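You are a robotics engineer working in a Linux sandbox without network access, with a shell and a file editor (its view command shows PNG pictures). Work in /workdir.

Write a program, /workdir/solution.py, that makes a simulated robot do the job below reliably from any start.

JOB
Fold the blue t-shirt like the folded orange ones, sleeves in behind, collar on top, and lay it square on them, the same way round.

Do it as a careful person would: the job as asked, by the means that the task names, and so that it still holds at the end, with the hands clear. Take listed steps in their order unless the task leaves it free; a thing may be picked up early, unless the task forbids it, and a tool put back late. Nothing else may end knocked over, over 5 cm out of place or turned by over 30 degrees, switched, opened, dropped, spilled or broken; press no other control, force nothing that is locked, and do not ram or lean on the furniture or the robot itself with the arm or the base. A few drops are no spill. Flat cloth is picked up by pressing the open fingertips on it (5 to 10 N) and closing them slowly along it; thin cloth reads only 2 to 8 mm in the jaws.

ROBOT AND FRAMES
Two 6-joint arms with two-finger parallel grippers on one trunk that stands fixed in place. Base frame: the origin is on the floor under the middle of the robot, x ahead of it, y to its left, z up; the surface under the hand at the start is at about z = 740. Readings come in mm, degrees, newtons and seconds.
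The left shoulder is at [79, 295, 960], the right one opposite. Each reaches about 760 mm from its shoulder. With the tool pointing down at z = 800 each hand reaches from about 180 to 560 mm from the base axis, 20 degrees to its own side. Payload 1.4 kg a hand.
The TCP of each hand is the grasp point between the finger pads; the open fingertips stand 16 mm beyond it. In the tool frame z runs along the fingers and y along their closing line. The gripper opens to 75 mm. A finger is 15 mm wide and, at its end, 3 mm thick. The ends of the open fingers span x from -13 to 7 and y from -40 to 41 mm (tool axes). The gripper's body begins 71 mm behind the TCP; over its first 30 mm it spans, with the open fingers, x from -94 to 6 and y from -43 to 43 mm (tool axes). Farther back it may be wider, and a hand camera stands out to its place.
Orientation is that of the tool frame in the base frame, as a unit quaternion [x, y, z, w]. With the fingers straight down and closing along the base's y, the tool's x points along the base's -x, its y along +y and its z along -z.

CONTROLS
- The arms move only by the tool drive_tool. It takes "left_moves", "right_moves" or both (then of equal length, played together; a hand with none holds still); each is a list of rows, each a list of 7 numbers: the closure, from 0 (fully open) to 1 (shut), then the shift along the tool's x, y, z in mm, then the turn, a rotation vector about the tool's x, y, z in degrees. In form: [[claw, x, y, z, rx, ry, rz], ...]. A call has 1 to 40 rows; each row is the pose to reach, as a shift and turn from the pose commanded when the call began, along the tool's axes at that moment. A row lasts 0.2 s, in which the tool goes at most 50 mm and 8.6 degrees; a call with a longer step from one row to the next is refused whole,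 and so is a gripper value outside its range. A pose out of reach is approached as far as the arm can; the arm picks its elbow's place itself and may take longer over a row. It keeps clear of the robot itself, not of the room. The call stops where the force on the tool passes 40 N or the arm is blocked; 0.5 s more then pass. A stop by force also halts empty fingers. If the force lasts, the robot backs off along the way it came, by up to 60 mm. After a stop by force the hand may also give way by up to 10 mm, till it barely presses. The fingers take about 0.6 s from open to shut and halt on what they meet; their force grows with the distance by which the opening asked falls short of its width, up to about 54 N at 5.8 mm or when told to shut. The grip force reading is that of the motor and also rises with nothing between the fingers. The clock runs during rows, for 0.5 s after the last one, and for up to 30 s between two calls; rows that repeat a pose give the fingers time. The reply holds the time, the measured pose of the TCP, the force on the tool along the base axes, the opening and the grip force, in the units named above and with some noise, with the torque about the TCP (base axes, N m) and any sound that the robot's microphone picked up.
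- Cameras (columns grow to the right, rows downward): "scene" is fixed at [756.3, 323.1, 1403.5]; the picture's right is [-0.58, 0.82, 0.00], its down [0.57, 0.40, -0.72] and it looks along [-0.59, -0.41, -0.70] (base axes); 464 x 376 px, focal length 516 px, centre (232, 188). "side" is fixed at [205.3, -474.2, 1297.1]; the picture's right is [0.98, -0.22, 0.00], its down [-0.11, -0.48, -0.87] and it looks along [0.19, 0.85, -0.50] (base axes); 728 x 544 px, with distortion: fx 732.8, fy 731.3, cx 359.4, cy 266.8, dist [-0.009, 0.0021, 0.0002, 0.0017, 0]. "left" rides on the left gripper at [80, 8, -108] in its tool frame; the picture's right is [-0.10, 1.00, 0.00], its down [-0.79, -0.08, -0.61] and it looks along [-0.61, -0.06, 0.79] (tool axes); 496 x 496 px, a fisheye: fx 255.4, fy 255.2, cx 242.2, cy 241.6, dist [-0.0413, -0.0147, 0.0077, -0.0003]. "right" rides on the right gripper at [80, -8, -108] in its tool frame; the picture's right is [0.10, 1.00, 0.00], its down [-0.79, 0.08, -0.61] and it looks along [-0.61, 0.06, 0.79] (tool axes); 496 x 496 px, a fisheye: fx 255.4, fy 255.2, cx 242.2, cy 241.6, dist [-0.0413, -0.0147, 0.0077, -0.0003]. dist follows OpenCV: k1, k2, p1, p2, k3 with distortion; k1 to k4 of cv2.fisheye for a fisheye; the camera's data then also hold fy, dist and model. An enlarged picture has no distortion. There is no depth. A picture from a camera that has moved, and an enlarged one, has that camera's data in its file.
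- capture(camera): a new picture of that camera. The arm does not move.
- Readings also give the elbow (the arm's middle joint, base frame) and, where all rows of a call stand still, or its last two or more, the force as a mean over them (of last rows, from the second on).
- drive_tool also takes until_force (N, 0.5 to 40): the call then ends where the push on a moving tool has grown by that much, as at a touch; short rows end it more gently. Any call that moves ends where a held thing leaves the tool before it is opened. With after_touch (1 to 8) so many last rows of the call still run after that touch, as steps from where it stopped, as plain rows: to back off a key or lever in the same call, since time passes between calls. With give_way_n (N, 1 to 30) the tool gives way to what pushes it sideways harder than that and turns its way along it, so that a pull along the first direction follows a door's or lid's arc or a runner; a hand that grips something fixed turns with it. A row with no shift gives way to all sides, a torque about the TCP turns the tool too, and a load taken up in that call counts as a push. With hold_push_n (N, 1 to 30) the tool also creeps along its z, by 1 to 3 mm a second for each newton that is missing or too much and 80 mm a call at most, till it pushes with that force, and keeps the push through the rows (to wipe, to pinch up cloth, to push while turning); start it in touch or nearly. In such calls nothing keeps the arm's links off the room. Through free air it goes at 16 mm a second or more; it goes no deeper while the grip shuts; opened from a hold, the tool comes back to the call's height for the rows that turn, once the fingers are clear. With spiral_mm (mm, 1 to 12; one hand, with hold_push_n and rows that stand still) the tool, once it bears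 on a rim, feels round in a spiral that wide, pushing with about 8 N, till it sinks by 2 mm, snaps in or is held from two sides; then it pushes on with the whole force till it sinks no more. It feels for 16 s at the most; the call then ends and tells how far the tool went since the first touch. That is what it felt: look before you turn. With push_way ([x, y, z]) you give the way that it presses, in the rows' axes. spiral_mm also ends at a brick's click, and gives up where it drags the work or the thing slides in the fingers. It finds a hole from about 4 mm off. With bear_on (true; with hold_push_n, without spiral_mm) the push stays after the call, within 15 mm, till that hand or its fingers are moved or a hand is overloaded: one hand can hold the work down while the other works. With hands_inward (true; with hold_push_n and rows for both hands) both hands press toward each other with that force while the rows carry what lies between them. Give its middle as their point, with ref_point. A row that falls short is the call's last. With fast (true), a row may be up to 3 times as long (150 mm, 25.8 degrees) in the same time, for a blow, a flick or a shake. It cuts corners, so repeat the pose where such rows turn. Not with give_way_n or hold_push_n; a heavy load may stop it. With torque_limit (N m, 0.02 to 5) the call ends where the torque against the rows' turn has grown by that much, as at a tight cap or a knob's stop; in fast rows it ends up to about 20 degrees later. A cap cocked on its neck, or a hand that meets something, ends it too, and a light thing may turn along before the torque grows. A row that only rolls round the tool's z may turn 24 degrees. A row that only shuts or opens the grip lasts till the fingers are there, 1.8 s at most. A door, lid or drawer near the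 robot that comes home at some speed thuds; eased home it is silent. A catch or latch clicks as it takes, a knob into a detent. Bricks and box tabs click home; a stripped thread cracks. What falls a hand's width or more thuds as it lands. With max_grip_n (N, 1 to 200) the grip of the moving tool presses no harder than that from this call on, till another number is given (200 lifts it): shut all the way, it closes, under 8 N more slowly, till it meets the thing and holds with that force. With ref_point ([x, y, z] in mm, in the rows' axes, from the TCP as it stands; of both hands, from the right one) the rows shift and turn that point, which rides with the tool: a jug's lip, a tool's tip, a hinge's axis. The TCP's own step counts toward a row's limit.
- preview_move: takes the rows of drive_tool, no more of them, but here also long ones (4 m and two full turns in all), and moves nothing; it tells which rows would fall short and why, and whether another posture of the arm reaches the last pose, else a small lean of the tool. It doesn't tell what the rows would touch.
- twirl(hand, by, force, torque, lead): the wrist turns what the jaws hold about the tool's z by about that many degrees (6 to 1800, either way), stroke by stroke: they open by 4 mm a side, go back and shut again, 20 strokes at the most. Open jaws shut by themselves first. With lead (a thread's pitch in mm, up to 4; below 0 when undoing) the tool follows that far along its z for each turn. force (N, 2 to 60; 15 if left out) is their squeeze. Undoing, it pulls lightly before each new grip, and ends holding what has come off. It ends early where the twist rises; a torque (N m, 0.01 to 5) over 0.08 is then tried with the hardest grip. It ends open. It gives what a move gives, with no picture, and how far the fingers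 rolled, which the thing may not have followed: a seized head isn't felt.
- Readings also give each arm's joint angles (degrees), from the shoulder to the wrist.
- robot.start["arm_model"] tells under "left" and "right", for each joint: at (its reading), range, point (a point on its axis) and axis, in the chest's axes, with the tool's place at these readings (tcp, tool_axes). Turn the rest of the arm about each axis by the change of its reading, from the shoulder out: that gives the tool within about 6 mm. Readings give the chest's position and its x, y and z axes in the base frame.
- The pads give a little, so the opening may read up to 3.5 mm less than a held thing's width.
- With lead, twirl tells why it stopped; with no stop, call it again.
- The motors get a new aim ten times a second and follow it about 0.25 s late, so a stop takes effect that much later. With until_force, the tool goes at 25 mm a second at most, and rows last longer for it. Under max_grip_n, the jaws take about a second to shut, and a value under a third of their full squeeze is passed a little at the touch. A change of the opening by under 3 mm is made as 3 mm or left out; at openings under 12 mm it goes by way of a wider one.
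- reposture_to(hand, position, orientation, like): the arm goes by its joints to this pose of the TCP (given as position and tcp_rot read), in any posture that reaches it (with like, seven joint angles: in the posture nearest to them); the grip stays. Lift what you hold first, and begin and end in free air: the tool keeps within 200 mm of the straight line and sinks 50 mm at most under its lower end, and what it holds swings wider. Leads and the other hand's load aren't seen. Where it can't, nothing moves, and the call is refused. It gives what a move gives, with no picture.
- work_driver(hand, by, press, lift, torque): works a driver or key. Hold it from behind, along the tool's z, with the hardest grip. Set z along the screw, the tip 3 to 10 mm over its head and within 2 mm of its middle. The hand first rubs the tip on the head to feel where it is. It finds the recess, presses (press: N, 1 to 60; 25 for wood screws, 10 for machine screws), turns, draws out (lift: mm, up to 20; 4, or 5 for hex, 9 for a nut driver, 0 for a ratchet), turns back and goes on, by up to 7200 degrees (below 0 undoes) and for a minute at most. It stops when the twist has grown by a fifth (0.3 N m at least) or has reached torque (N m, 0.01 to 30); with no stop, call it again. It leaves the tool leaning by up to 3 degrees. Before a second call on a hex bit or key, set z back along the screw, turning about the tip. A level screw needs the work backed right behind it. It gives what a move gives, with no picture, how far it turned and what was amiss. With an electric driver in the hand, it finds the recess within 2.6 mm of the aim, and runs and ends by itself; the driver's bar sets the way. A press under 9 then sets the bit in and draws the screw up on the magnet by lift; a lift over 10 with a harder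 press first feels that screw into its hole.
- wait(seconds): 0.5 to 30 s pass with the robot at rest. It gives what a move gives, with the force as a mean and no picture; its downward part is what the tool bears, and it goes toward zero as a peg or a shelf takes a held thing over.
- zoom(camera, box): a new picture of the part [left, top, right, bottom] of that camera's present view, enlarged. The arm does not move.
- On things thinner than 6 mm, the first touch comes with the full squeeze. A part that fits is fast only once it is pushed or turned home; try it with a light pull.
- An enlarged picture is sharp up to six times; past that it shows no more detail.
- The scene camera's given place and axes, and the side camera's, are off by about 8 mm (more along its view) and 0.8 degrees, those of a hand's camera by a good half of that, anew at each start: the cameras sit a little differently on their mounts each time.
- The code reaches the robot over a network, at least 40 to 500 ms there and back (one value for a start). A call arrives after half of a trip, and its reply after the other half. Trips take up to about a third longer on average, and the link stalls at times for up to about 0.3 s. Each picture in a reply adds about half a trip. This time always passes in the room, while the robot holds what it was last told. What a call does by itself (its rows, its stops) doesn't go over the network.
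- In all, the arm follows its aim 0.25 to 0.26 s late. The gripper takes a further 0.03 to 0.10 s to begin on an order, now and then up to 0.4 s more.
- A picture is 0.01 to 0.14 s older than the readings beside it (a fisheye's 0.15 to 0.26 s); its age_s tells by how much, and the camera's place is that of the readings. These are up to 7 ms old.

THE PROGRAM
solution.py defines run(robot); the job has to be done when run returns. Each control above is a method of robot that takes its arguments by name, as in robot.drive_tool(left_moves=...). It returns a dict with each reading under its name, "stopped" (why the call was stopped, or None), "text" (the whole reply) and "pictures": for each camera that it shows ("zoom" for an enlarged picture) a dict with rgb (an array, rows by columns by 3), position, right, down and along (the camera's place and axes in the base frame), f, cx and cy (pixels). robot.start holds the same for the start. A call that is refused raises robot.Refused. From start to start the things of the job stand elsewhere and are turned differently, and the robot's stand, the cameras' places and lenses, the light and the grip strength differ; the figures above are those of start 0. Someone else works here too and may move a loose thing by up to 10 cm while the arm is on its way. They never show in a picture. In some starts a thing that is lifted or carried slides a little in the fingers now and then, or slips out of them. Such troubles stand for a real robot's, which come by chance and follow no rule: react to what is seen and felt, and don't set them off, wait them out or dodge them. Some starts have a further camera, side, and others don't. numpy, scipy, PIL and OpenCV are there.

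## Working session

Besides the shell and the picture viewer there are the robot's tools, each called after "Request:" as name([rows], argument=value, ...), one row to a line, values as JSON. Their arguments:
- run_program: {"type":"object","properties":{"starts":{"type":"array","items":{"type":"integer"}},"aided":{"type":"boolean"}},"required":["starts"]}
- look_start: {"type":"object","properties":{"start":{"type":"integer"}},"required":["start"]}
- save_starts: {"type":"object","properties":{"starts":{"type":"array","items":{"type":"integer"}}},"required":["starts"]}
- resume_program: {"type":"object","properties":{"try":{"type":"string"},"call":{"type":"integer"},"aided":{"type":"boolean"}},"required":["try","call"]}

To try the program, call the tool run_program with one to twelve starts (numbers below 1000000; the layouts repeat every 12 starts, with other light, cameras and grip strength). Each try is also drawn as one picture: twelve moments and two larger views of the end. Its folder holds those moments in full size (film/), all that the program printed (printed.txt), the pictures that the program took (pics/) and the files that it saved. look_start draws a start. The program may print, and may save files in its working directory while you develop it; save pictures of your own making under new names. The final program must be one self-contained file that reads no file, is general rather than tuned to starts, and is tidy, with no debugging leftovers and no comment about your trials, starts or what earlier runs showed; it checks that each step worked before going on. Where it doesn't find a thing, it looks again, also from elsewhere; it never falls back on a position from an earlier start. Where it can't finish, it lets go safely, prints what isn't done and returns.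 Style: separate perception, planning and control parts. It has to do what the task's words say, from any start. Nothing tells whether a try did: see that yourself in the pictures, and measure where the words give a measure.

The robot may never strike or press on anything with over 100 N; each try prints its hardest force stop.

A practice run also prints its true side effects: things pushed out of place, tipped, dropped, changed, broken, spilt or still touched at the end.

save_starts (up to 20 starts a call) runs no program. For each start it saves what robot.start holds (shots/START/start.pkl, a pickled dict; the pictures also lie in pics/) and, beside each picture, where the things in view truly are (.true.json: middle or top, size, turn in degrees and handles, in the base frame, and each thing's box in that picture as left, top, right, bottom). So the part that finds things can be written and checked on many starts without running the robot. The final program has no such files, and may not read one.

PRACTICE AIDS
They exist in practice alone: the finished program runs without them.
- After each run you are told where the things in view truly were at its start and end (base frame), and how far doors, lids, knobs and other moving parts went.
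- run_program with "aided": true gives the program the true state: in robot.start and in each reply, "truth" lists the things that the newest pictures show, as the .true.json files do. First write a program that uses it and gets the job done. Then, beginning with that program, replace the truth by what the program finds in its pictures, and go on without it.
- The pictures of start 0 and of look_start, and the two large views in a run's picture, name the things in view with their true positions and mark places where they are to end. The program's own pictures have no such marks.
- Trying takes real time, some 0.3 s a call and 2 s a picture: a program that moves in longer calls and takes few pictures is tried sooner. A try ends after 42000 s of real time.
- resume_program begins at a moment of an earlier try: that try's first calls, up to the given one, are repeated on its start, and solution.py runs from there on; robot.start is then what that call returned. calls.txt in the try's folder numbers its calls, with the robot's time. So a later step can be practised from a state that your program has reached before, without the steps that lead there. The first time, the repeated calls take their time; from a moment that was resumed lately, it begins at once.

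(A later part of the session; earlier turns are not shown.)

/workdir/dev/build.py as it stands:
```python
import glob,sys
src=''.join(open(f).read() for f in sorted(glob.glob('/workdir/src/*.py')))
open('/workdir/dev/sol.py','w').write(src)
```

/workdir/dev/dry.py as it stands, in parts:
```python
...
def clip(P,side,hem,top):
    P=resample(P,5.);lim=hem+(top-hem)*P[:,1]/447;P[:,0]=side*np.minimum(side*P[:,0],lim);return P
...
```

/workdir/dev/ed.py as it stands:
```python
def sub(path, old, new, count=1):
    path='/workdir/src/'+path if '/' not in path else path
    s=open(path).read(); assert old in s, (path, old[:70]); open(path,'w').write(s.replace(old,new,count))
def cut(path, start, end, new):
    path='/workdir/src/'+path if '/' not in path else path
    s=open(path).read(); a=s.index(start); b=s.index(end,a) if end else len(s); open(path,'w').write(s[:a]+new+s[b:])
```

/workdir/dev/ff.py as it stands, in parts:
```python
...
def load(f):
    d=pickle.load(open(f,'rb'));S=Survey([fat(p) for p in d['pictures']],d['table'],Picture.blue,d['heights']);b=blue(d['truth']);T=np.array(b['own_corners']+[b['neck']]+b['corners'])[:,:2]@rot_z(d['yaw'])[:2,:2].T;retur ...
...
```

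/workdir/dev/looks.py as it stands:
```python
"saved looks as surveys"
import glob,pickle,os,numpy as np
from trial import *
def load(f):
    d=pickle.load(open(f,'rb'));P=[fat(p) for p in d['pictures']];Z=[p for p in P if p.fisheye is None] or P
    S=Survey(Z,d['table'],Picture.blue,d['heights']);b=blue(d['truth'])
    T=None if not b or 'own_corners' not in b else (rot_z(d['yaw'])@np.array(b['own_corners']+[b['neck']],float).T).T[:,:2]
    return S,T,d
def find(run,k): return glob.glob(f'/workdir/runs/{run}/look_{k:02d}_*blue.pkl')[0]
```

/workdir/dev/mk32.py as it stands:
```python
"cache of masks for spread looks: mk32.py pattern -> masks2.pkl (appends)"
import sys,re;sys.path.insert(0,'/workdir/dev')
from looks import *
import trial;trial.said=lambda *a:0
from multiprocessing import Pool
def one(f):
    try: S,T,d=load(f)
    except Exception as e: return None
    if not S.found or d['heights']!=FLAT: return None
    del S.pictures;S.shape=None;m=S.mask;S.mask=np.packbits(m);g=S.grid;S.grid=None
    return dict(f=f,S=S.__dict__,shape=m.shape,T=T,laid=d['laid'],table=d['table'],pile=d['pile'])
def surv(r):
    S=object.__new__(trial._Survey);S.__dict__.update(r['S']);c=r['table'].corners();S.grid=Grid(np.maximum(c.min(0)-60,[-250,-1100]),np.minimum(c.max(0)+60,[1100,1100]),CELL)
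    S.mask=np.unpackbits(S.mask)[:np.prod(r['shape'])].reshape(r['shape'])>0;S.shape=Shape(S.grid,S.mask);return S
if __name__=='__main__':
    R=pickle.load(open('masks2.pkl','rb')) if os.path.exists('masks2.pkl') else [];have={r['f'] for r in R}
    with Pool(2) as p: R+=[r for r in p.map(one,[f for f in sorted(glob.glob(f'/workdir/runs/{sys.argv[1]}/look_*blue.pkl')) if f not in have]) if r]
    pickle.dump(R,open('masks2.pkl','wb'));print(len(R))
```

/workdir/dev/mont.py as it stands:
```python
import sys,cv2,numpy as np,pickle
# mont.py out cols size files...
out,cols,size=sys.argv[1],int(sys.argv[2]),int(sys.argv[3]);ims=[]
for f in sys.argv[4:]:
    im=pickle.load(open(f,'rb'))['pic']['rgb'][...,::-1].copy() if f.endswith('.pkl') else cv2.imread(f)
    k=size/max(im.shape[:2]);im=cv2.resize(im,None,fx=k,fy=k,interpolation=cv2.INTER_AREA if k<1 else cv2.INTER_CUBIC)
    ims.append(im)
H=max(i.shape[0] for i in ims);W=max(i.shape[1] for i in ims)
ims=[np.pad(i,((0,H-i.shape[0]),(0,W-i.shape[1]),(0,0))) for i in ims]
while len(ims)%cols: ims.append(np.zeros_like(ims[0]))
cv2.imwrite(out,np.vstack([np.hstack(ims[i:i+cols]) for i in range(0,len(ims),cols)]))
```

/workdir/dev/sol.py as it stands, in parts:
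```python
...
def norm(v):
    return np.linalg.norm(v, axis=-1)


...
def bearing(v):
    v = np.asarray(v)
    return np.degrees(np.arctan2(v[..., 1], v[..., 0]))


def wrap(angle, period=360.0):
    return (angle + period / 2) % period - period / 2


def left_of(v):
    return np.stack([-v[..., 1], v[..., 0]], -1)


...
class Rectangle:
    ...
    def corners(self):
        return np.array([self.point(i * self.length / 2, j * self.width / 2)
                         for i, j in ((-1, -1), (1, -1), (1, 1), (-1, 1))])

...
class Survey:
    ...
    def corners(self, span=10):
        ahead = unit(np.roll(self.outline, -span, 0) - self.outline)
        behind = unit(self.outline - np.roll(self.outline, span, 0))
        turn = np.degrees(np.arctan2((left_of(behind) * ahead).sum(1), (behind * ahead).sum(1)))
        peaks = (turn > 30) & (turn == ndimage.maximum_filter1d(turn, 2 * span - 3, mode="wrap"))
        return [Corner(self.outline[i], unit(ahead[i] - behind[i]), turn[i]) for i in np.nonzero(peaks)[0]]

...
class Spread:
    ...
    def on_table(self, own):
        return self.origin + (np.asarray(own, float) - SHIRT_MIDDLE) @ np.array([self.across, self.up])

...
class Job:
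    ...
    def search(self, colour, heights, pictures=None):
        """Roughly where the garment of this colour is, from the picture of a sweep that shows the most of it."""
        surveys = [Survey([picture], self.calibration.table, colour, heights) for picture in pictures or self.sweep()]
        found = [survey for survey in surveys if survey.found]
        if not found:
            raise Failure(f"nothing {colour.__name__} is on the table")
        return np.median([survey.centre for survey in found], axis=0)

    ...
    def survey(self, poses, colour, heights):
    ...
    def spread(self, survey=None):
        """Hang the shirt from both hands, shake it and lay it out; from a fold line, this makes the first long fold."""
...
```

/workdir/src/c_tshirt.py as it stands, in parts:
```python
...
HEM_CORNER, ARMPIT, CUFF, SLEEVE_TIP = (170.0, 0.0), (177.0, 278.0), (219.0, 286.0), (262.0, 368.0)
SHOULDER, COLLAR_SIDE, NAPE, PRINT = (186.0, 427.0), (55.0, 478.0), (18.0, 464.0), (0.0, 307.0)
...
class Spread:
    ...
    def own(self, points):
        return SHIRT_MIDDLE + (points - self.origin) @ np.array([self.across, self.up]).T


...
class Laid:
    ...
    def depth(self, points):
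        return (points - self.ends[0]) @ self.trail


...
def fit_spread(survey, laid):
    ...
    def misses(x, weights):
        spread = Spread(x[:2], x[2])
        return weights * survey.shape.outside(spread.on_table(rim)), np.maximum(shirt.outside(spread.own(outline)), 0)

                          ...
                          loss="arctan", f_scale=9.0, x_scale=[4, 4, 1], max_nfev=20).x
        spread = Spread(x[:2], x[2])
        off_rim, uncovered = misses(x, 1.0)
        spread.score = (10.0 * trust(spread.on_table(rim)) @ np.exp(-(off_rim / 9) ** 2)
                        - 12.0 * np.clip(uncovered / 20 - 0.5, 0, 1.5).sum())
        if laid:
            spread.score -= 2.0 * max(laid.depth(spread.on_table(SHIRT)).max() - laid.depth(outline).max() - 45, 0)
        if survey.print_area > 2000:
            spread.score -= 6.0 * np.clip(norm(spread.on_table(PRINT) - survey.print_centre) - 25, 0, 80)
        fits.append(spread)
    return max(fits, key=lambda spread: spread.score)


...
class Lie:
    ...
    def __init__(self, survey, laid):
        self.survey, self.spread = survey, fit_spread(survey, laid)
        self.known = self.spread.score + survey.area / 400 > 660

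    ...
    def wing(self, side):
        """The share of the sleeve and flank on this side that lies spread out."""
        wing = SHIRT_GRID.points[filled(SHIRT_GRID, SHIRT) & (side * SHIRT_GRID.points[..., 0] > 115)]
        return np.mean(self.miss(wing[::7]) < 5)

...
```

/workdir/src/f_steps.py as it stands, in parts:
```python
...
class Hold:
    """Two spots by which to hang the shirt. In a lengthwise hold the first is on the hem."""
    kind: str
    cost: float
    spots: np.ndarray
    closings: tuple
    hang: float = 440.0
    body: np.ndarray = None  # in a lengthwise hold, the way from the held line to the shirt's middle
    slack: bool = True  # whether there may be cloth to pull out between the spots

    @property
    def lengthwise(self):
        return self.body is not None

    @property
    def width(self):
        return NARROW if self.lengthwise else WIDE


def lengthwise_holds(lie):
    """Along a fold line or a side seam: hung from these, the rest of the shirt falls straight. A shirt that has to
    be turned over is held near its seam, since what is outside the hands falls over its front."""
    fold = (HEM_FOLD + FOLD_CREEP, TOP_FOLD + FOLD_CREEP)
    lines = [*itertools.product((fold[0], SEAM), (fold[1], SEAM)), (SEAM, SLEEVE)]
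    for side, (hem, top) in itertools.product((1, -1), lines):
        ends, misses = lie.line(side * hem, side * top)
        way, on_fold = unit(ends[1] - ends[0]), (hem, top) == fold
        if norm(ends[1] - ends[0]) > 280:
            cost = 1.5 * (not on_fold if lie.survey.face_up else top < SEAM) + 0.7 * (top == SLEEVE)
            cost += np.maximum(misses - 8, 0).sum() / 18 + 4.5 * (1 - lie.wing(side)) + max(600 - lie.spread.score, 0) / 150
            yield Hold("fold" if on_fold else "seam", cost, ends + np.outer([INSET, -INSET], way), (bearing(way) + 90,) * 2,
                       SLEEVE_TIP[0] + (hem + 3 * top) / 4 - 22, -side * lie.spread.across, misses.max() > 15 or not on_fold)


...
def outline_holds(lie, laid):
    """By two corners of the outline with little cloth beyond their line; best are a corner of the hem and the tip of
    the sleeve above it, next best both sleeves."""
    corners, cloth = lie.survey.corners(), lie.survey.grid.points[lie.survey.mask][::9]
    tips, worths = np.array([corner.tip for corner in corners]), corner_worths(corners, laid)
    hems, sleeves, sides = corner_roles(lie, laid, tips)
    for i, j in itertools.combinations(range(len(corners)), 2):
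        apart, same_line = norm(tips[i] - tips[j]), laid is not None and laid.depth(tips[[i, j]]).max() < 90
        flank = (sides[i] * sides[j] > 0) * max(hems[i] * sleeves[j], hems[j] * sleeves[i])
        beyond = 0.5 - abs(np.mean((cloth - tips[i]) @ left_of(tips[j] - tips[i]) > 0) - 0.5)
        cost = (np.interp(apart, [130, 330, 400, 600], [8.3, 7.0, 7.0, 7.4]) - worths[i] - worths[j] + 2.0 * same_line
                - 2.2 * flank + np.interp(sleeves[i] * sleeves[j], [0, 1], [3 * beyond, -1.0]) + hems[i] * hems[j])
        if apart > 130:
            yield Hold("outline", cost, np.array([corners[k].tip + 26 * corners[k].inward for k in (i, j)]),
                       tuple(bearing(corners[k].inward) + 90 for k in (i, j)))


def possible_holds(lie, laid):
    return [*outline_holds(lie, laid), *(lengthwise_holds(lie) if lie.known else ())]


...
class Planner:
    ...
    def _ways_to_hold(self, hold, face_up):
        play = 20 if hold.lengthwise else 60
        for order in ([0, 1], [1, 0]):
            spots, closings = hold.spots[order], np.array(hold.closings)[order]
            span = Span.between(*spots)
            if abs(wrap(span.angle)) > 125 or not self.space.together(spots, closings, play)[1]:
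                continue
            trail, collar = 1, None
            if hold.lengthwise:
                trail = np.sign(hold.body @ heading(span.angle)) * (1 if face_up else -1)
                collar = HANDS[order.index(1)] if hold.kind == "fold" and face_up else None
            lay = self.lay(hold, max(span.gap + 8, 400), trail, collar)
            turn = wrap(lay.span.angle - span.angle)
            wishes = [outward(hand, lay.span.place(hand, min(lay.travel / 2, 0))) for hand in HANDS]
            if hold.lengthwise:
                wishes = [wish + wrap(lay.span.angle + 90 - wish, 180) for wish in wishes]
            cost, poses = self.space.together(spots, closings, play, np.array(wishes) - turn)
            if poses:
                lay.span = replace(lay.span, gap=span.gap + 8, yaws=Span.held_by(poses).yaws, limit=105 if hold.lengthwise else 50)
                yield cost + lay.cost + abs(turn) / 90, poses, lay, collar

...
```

View /tmp/m.png

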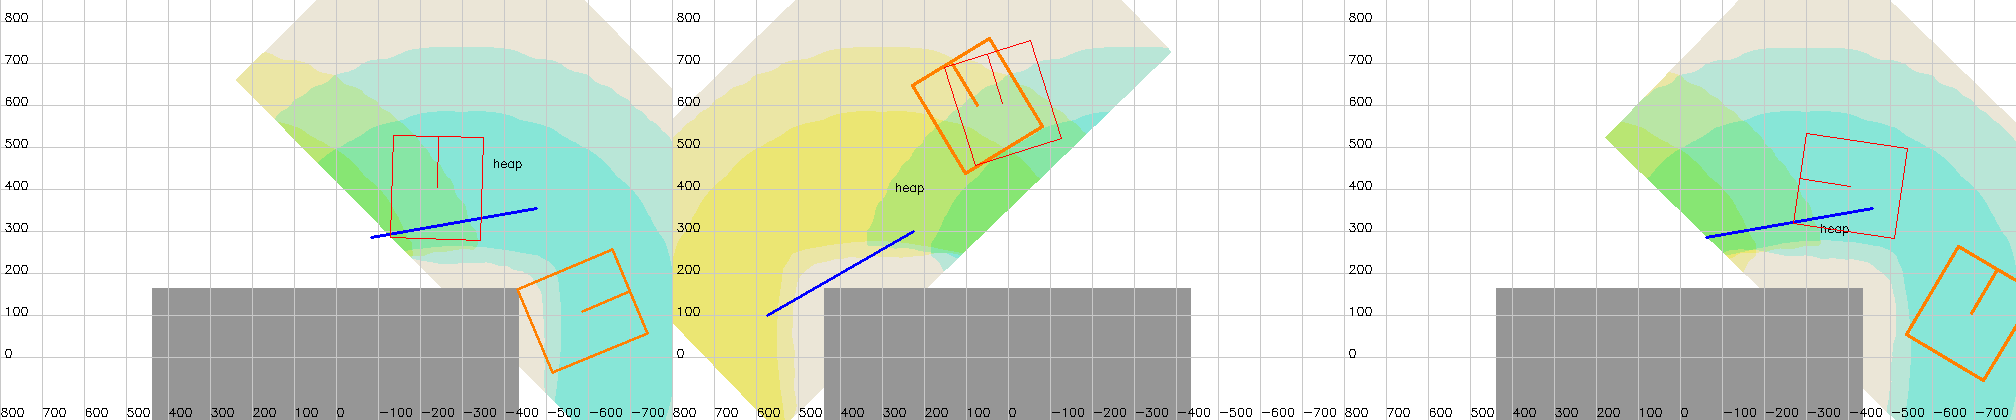

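```bash
cd /workdir; python3 dev/mont.py /tmp/m.png 5 380 runs/033_start64/top_*blue.png; grep -E '^>> (HOLD|NO)' runs/033_start64/log.txt | cut -c1-200
```

```text
>> NO HOLD
>> NO HOLD
>> HOLD outline 6.6 rank 1 gap 313 slack True lay [320, -280] 10.0 350 7.2 None | first [('outline', 6.5), ('outline', 6.6), ('outline', 6.8), ('outline', 7.0), ('outline', 7.2)]
>> HOLD outline 5.0 rank 0 gap 339 slack True lay [320, -280] 10.0 350 7.2 None | first [('outline', 5.0), ('outline', 6.2), ('outline', 6.3), ('outline', 6.3), ('outline', 6.3)]
>> HOLD seam 5.6 rank 2 gap 340 slack True lay [340, -340] 15.0 357 1.0 None | first [('outline', 3.4), ('seam', 5.5), ('seam', 5.6), ('outline', 5.8), ('seam', 5.8)]
>> HOLD outline 5.6 rank 1 gap 304 slack True lay [320, -280] 10.0 350 7.2 None | first [('outline', 5.4), ('outline', 5.6), ('outline', 6.5), ('outline', 6.7), ('outline', 6.6)]
>> HOLD outline 5.3 rank 0 gap 219 slack True lay [320, -280] 10.0 350 7.2 None | first [('outline', 5.3), ('outline', 6.0), ('outline', 6.2), ('outline', 6.1), ('outline', 6.3)]
>> HOLD outline 5.9 rank 1 gap 216 slack True lay [320, -280] 10.0 350 7.2 None | first [('outline', 5.4), ('outline', 5.9), ('outline', 6.5), ('outline', 5.9), ('outline', 7.0)]
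>> HOLD outline 6.3 rank 2 gap 153 slack True lay [320, -280] 10.0 350 7.2 None | first [('outline', 6.5), ('outline', 5.9), ('outline', 6.3), ('outline', 6.4), ('outline', 6.3)]
>> HOLD outline 6.3 rank 1 gap 154 slack True lay [320, -280] 10.0 350 7.2 None | first [('outline', 5.8), ('outline', 6.3), ('outline', 5.8), ('outline', 6.0), ('outline', 6.9)]
>> HOLD outline 5.9 rank 1 gap 332 slack True lay [320, -280] 10.0 350 7.2 None | first [('outline', 5.4), ('outline', 5.9), ('outline', 5.5), ('outline', 6.3), ('outline', 6.6)]
>> HOLD outline 5.2 rank 0 gap 300 slack True lay [320, -280] 10.0 350 7.2 None | first [('outline', 5.2), ('outline', 6.7), ('outline', 5.8), ('outline', 7.5), ('outline', 7.0)]
>> HOLD outline 6.2 rank 0 gap 251 slack True lay [320, -280] 10.0 350 7.2 None | first [('outline', 6.2), ('outline', 5.6), ('outline', 7.2), ('outline', 7.3), ('outline', 5.9)]
>> HOLD outline 6.6 rank 2 gap 326 slack True lay [320, -280] 10.0 350 7.2 None | first [('outline', 5.1), ('outline', 6.1), ('outline', 6.6), ('outline', 6.7), ('outline', 6.5)]
```

View /tmp/m.png

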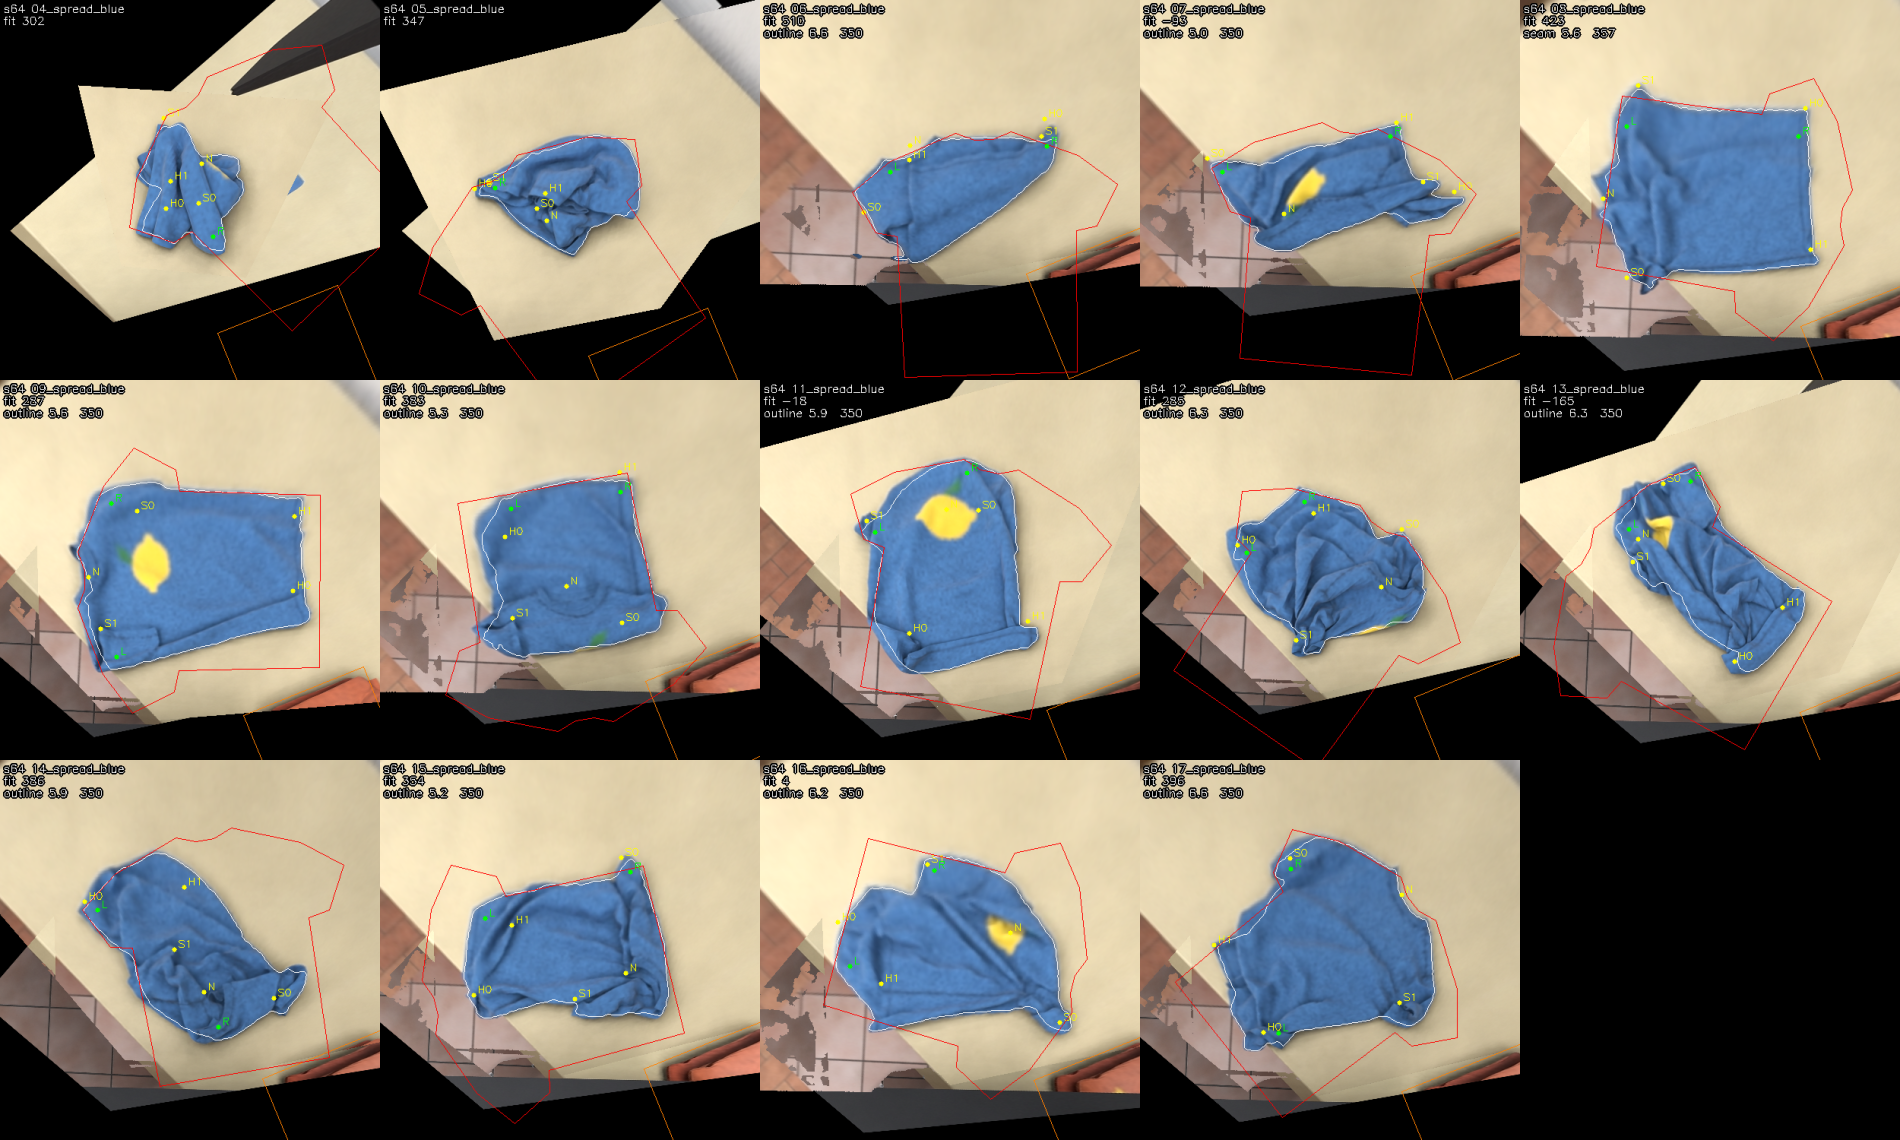

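```bash
cd /workdir/dev; export OMP_NUM_THREADS=1; cat > known.py <<'E'
"features of fits against truth"
from mk32 import *
def feat(r):
    if r['T'] is None or not r['laid']: return None
    S=surv(r);L=Lie(S,r['laid']);sp=L.spread;T=sp.own(np.array(r['T'])[:,:2]);own=sp.own(S.outline)
    hem=abs(T[:2,1]);axis=T[4]-T[:2].mean(0);ang=abs(wrap(bearing(axis)-90))
    ok=ang<28 and (norm(T[4]-[0,455])<55 or hem.max()<40)
    t='.'.join(re.search(r'start(\d+)/look_(\d+)',r['f']).groups())
    return dict(t=t,ok=ok,score=sp.score,area=S.area/1000,ext=np.ptp(own[:,1]),pm=norm(sp.on_table(PRINT)-S.print_centre) if S.print_area>2000 else -1,pa=S.print_area,par=abs(sp.up@r['laid'].trail),gap=r['laid'].gap,N=T[4],top=own[abs(own[:,0])<90,1].max(initial=0),known=L.known)
if __name__=='__main__':
    R=pickle.load(open('masks2.pkl','rb'))
    with Pool(2) as p: F=[f for f in p.map(feat,R) if f]
    pickle.dump(F,open('/tmp/F.pkl','wb'))
    for f in sorted(F,key=lambda f:f['score']+f['area']*2.5):
        v=f['score']+f['area']*2.5
        if (v<780 or not f['ok']) and (v>480 or f['ok']): print(f['t'],'OK ' if f['ok'] else ' - ',round(v),'s',round(f['score']),'a',round(f['area']),'ext',round(f['ext']),'top',round(f['top']),'pm',round(f['pm']),'par %.1f'%f['par'],'g',round(f['gap']),np.round(f['N']))
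E
time python3 known.py
```

```text
57.11 OK  231 s 67 a 66 ext 457 top 442 pm 79 par 0.4 g 443 [ 86. 411.]
69.12 OK  362 s 247 a 46 ext 362 top 283 pm -1 par 0.7 g 448 [-130.  322.]
51.14 OK  393 s 80 a 125 ext 452 top 511 pm 80 par 0.2 g 405 [-40. 436.]
71.15 OK  437 s 153 a 113 ext 434 top 477 pm 65 par 1.0 g 270 [-38. 464.]
36.07 OK  437 s 180 a 103 ext 366 top 364 pm 56 par 0.1 g 309 [ 22. 327.]
43.10 OK  444 s 203 a 96 ext 360 top 468 pm 42 par 0.4 g 250 [-10. 445.]
63.03 OK  476 s 240 a 94 ext 370 top 475 pm 73 par 0.7 g 405 [ -2. 470.]
37.04  -  481 s 328 a 61 ext 413 top 335 pm -1 par 0.7 g 367 [ 17. 214.]
64.12  -  482 s 285 a 79 ext 305 top 480 pm -1 par 0.5 g 234 [ 72. 369.]
37.03  -  484 s 286 a 79 ext 316 top 516 pm 19 par 0.9 g 452 [  8. 479.]
36.04  -  484 s 295 a 76 ext 460 top 455 pm -1 par 0.5 g 383 [-18. 207.]
36.08  -  485 s 300 a 74 ext 434 top 427 pm -1 par 0.5 g 468 [ 88. -13.]
71.14 OK  496 s 301 a 78 ext 287 top 233 pm -1 par 1.0 g 400 [ 73. 150.]
43.03  -  498 s 332 a 66 ext 251 top 479 pm 29 par 1.0 g 444 [ -3. 472.]
60.06  -  502 s 257 a 98 ext 343 top 470 pm 31 par 0.0 g 196 [102. 168.]
40.13 OK  503 s 315 a 75 ext 386 top 474 pm -1 par 0.7 g 439 [-48. 470.]
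60.03  -  503 s 343 a 64 ext 284 top 478 pm -1 par 0.3 g 178 [118. 465.]
48.04  -  509 s 330 a 72 ext 408 top 330 pm -1 par 0.8 g 363 [  4. 205.]
42.11 OK  510 s 289 a 88 ext 452 top 446 pm 15 par 0.5 g 504 [108. 387.]
59.03  -  510 s 327 a 73 ext 309 top 515 pm 22 par 0.9 g 452 [  2. 477.]
42.04  -  513 s 307 a 82 ext 483 top 364 pm -1 par 0.7 g 349 [ -7. 235.]
49.09  -  513 s 309 a 82 ext 422 top 418 pm -1 par 0.5 g 382 [71. -4.]
59.11  -  524 s 255 a 108 ext 397 top 382 pm 53 par 1.0 g 263 [-80. 311.]
40.10  -  525 s 294 a 92 ext 381 top 375 pm -1 par 1.0 g 223 [ 15. 279.]
62.15 OK  527 s 217 a 124 ext 426 top 480 pm 71 par 0.1 g 364 [ -4. 461.]
40.14  -  531 s 341 a 76 ext 384 top 477 pm -1 par 0.7 g 439 [-39. 468.]
39.15 OK  536 s 245 a 116 ext 421 top 419 pm 61 par 0.0 g 369 [ 54. 376.]
40.09  -  547 s 311 a 94 ext 389 top 384 pm -1 par 0.9 g 223 [ 63. 292.]
63.11  -  553 s 341 a 85 ext 278 top 256 pm -1 par 1.0 g 363 [ 42. 223.]
39.13  -  562 s 370 a 77 ext 280 top 197 pm -1 par 1.0 g 373 [122. 252.]
63.10 OK  563 s 333 a 92 ext 399 top 367 pm 13 par 0.0 g 379 [ 49. 255.]
46.11 OK  564 s 308 a 103 ext 467 top 470 pm 64 par 0.0 g 423 [ 25. 448.]
46.04  -  565 s 277 a 115 ext 472 top 442 pm 14 par 0.5 g 362 [-26. 348.]
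43.07  -  574 s 378 a 78 ext 349 top 483 pm -1 par 0.8 g 438 [-10. 474.]
60.05 OK  583 s 291 a 117 ext 396 top 477 pm -1 par 0.3 g 306 [ 15. 465.]
59.08  -  585 s 345 a 96 ext 421 top 412 pm -1 par 0.0 g 380 [52. 43.]
62.05 OK  585 s 334 a 101 ext 296 top 288 pm -1 par 1.0 g 496 [-16. 157.]
64.15  -  592 s 354 a 95 ext 401 top 398 pm -1 par 0.1 g 384 [-26.  83.]
51.10 OK  594 s 359 a 94 ext 483 top 475 pm -1 par 0.1 g 459 [ 41. 466.]
40.05 OK  594 s 421 a 69 ext 457 top 458 pm -1 par 0.3 g 442 [-22. 409.]
49.08 OK  597 s 337 a 104 ext 425 top 475 pm 29 par 0.3 g 347 [-31. 470.]
64.14  -  599 s 386 a 86 ext 386 top 452 pm -1 par 0.9 g 201 [-52. 168.]
51.09 OK  600 s 360 a 96 ext 480 top 476 pm -1 par 0.2 g 459 [ 43. 466.]
37.12 OK  601 s 363 a 95 ext 453 top 453 pm 49 par 0.1 g 410 [-13. 449.]
40.04 OK  603 s 431 a 69 ext 464 top 459 pm -1 par 0.3 g 442 [-25. 413.]
62.14  -  603 s 397 a 83 ext 282 top 280 pm -1 par 0.3 g 185 [ 89. 157.]
59.07  -  605 s 285 a 128 ext 460 top 479 pm 33 par 1.0 g 283 [-65. 465.]
61.11 OK  607 s 332 a 110 ext 419 top 481 pm -1 par 0.3 g 316 [ 16. 464.]
71.05 OK  607 s 349 a 103 ext 372 top 370 pm 39 par 0.0 g 325 [-22. 296.]
51.16 OK  607 s 267 a 136 ext 479 top 476 pm 71 par 0.2 g 441 [-12. 467.]
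60.09 OK  611 s 353 a 103 ext 393 top 360 pm -1 par 0.2 g 319 [-22. 295.]
43.06 OK  612 s 373 a 95 ext 429 top 477 pm -1 par 0.5 g 282 [ 11. 462.]
71.13 OK  613 s 341 a 109 ext 354 top 340 pm 49 par 0.1 g 263 [-70. 322.]
64.09 OK  617 s 287 a 132 ext 460 top 479 pm 45 par 0.3 g 403 [  6. 457.]
61.15  -  621 s 337 a 114 ext 363 top 398 pm 16 par 0.2 g 335 [-24. 338.]
63.12  -  627 s 353 a 109 ext 468 top 463 pm -1 par 0.9 g 225 [-122.  232.]
64.10  -  629 s 383 a 98 ext 333 top 328 pm -1 par 1.0 g 312 [-12. 200.]
49.07 OK  631 s 424 a 83 ext 471 top 485 pm -1 par 0.5 g 402 [-32. 471.]
57.13 OK  633 s 302 a 132 ext 441 top 478 pm 53 par 0.2 g 351 [ 15. 465.]
48.06 OK  642 s 382 a 104 ext 406 top 482 pm -1 par 0.4 g 322 [ 27. 466.]
67.04  -  643 s 392 a 101 ext 380 top 485 pm -1 par 0.9 g 460 [-41. 481.]
42.03  -  647 s 458 a 75 ext 285 top 492 pm 25 par 0.9 g 459 [  7. 472.]
37.06  -  651 s 451 a 80 ext 377 top 478 pm -1 par 0.8 g 492 [  1. 467.]
60.10 OK  652 s 397 a 102 ext 300 top 298 pm -1 par 1.0 g 358 [  6. 188.]
43.12 OK  654 s 371 a 113 ext 425 top 486 pm 39 par 1.0 g 290 [ -8. 470.]
40.11 OK  656 s 404 a 101 ext 457 top 450 pm -1 par 0.1 g 421 [  1. 427.]
59.05 OK  657 s 458 a 80 ext 365 top 481 pm 35 par 0.8 g 493 [ -6. 475.]
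60.11 OK  657 s 339 a 127 ext 457 top 477 pm -1 par 1.0 g 288 [-46. 461.]
63.04  -  659 s 439 a 88 ext 450 top 439 pm -1 par 0.3 g 459 [159. 264.]
37.05  -  660 s 459 a 80 ext 379 top 478 pm -1 par 0.8 g 492 [  3. 467.]
39.04  -  662 s 391 a 108 ext 421 top 417 pm -1 par 0.2 g 400 [45. 52.]
51.15  -  668 s 358 a 124 ext 449 top 449 pm -1 par 0.2 g 361 [-95. 436.]
63.14 OK  668 s 375 a 117 ext 407 top 390 pm 42 par 0.0 g 324 [-70. 353.]
67.05 OK  670 s 437 a 93 ext 372 top 277 pm -1 par 1.0 g 436 [ 81. 163.]
69.13  -  671 s 425 a 98 ext 338 top 335 pm -1 par 1.0 g 364 [-20. 295.]
62.06 OK  675 s 379 a 119 ext 395 top 389 pm 31 par 0.1 g 369 [-10. 337.]
48.07 OK  681 s 430 a 100 ext 337 top 283 pm -1 par 1.0 g 379 [ 29. 144.]
43.05  -  681 s 450 a 92 ext 434 top 480 pm -1 par 0.7 g 534 [ -1. 477.]
51.08 OK  681 s 434 a 99 ext 484 top 474 pm -1 par 0.1 g 459 [ 15. 467.]
57.04 OK  683 s 364 a 128 ext 442 top 436 pm 16 par 0.3 g 370 [-31. 412.]
57.12 OK  690 s 436 a 102 ext 463 top 457 pm -1 par 0.2 g 453 [ -9. 432.]
36.05 OK  690 s 457 a 93 ext 411 top 480 pm 37 par 0.8 g 486 [ 11. 480.]
39.14 OK  692 s 396 a 119 ext 398 top 388 pm -1 par 0.3 g 366 [ 41. 362.]
51.05  -  692 s 385 a 123 ext 420 top 470 pm -1 par 0.3 g 280 [ 49. 405.]
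64.17 OK  697 s 396 a 120 ext 451 top 477 pm -1 par 0.4 g 326 [-28. 457.]
51.06 OK  700 s 403 a 119 ext 423 top 476 pm 48 par 0.2 g 371 [  6. 466.]
69.05 OK  705 s 364 a 136 ext 442 top 478 pm -1 par 0.2 g 314 [-10. 478.]
63.13 OK  709 s 511 a 79 ext 257 top 230 pm -1 par 1.0 g 404 [ 62. 204.]
37.07 OK  709 s 449 a 104 ext 302 top 294 pm -1 par 1.0 g 517 [  3. 180.]
37.08 OK  712 s 450 a 105 ext 301 top 294 pm -1 par 1.0 g 517 [  4. 180.]
49.11 OK  736 s 397 a 136 ext 436 top 429 pm -1 par 0.2 g 309 [-35. 417.]
36.06 OK  736 s 465 a 108 ext 319 top 309 pm -1 par 1.0 g 500 [ 26. 185.]
51.12 OK  737 s 465 a 109 ext 311 top 301 pm -1 par 1.0 g 463 [ 53. 195.]
67.06 OK  739 s 464 a 110 ext 416 top 461 pm 20 par 0.1 g 277 [-45. 439.]
71.06 OK  740 s 423 a 127 ext 432 top 419 pm -1 par 0.2 g 307 [-39. 364.]
48.05 OK  741 s 519 a 89 ext 398 top 480 pm 27 par 0.8 g 487 [  4. 480.]
64.08  -  743 s 423 a 128 ext 440 top 430 pm -1 par 0.3 g 393 [35. -7.]
57.14 OK  746 s 429 a 127 ext 417 top 477 pm -1 par 0.1 g 353 [ 10. 468.]
49.05 OK  750 s 442 a 123 ext 432 top 479 pm -1 par 0.2 g 341 [-12. 470.]
62.04 OK  753 s 491 a 105 ext 405 top 481 pm 23 par 0.8 g 432 [  4. 476.]
48.08 OK  754 s 498 a 102 ext 375 top 362 pm -1 par 0.1 g 300 [ 70. 241.]
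63.08  -  755 s 445 a 124 ext 427 top 489 pm -1 par 0.2 g 343 [ 52. 479.]
62.08 OK  756 s 386 a 148 ext 480 top 477 pm 37 par 0.0 g 427 [ 10. 466.]
61.14 OK  757 s 489 a 108 ext 311 top 303 pm -1 par 1.0 g 489 [ 12. 179.]
70.03 OK  768 s 499 a 108 ext 385 top 480 pm -1 par 0.7 g 392 [  2. 487.]
42.12 OK  770 s 448 a 129 ext 444 top 485 pm -1 par 0.4 g 352 [ 11. 470.]
real	1m0.897s
user	1m49.797s
sys	0m1.814s
```

```bash
cd /workdir/dev; export OMP_NUM_THREADS=1; cp -r ../src old/src_ctx15; cat > /tmp/e.py <<'E'
from ed import *
sub('c_tshirt.py',"""            spread.score -= 6.0 * np.clip(norm(spread.on_table(PRINT) - survey.print_centre) - 25, 0, 80)""",
"""            spread.score -= 6.0 * np.clip(norm((spread.own(survey.print_centre) - PRINT) * [0.55, 1]) - 25, 0, 80)""")
sub('c_tshirt.py',"""    tells little; where it hung lowest, nothing can be turned in.\"\"\"""","""    tells little; where it hung lowest, nothing can be turned in. The printed front may have slid sideways.\"\"\"""")
sub('c_tshirt.py',"self.known = self.spread.score + survey.area / 400 > 660","self.trust = self.spread.score + np.interp(survey.area, [50e3, 110e3, 135e3], [-150, 0, 250])\n        self.known = self.trust > 385")
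sub('f_steps.py',"""            cost += np.maximum(misses - 8, 0).sum() / 18 + 4.5 * (1 - lie.wing(side)) + max(600 - lie.spread.score, 0) / 150
""","""            cost += (np.maximum(misses - 8, 0) / [12 if on_fold else 45, 18]).sum()
            cost += 4.5 * (1 - lie.wing(side)) + max(650 - lie.trust, 0) / 150
""")
sub('f_steps.py',"""                       SLEEVE_TIP[0] + (hem + 3 * top) / 4 - 22, -side * lie.spread.across, misses.max() > 15 or not on_fold)""",
"""                       1.0, SLEEVE_TIP[0] + (hem + 3 * top) / 4 - 22, -side * lie.spread.across, misses.max() > 15 or not on_fold)""")
sub('f_steps.py',"""    \"\"\"Two spots by which to hang the shirt. In a lengthwise hold the first is on the hem.\"\"\"""","""    \"\"\"Two spots by which to hang the shirt.\"\"\"""")
sub('f_steps.py',"""    closings: tuple
    hang""","""    closings: tuple
    upright: float = 0.0  # how surely the first spot is on the hem and the second on the top edge above it
    hang""")
cut('f_steps.py',"    for i, j in itertools.combinations(range(len(corners)), 2):","def possible_holds","""    by_sleeves = np.interp(lie.survey.area, [112e3, 124e3], [-1.0, 0.8])
    for i, j in itertools.combinations(np.argsort(sleeves - hems), 2):
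        apart, same_line = norm(tips[i] - tips[j]), laid is not None and laid.depth(tips[[i, j]]).max() < 90
        flank = (sides[i] * sides[j] > 0) * hems[i] * sleeves[j]
        beyond = 0.5 - abs(np.mean((cloth - tips[i]) @ left_of(tips[j] - tips[i]) > 0) - 0.5)
        cost = (np.interp(apart, [130, 330, 400, 600], [8.3, 7.0, 7.0, 7.4]) - worths[i] - worths[j] + 2.0 * same_line
                - 2.2 * flank + np.interp(sleeves[i] * sleeves[j], [0, 1], [3 * beyond, by_sleeves]) + 0.3 * hems[i] * hems[j])
        if apart > 130:
            yield Hold("outline", cost, np.array([corners[k].tip + 26 * corners[k].inward for k in (i, j)]),
                       tuple(bearing(corners[k].inward) + 90 for k in (i, j)), flank)


""")
sub('f_steps.py',"play = 20 if hold.lengthwise else 60","play = {\"fold\": 20, \"seam\": 40, \"outline\": 60}[hold.kind]")
E
PYTHONPATH=. python3 /tmp/e.py; python3 build.py; cat > /tmp/sel.py <<'E'
import pickle
F=pickle.load(open('/tmp/F.pkl','rb'))
print(' '.join('start%s/look_%s'%tuple(f['t'].split('.')) for f in F if f['area']>98 and f['score']<620 and not(f['pa']>5000 and f['gap']>405 and f['par']<.4 and f['score']>460)))
E
python3 gal2.py 190 10 $(python3 /tmp/sel.py)
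```

```text
91
```

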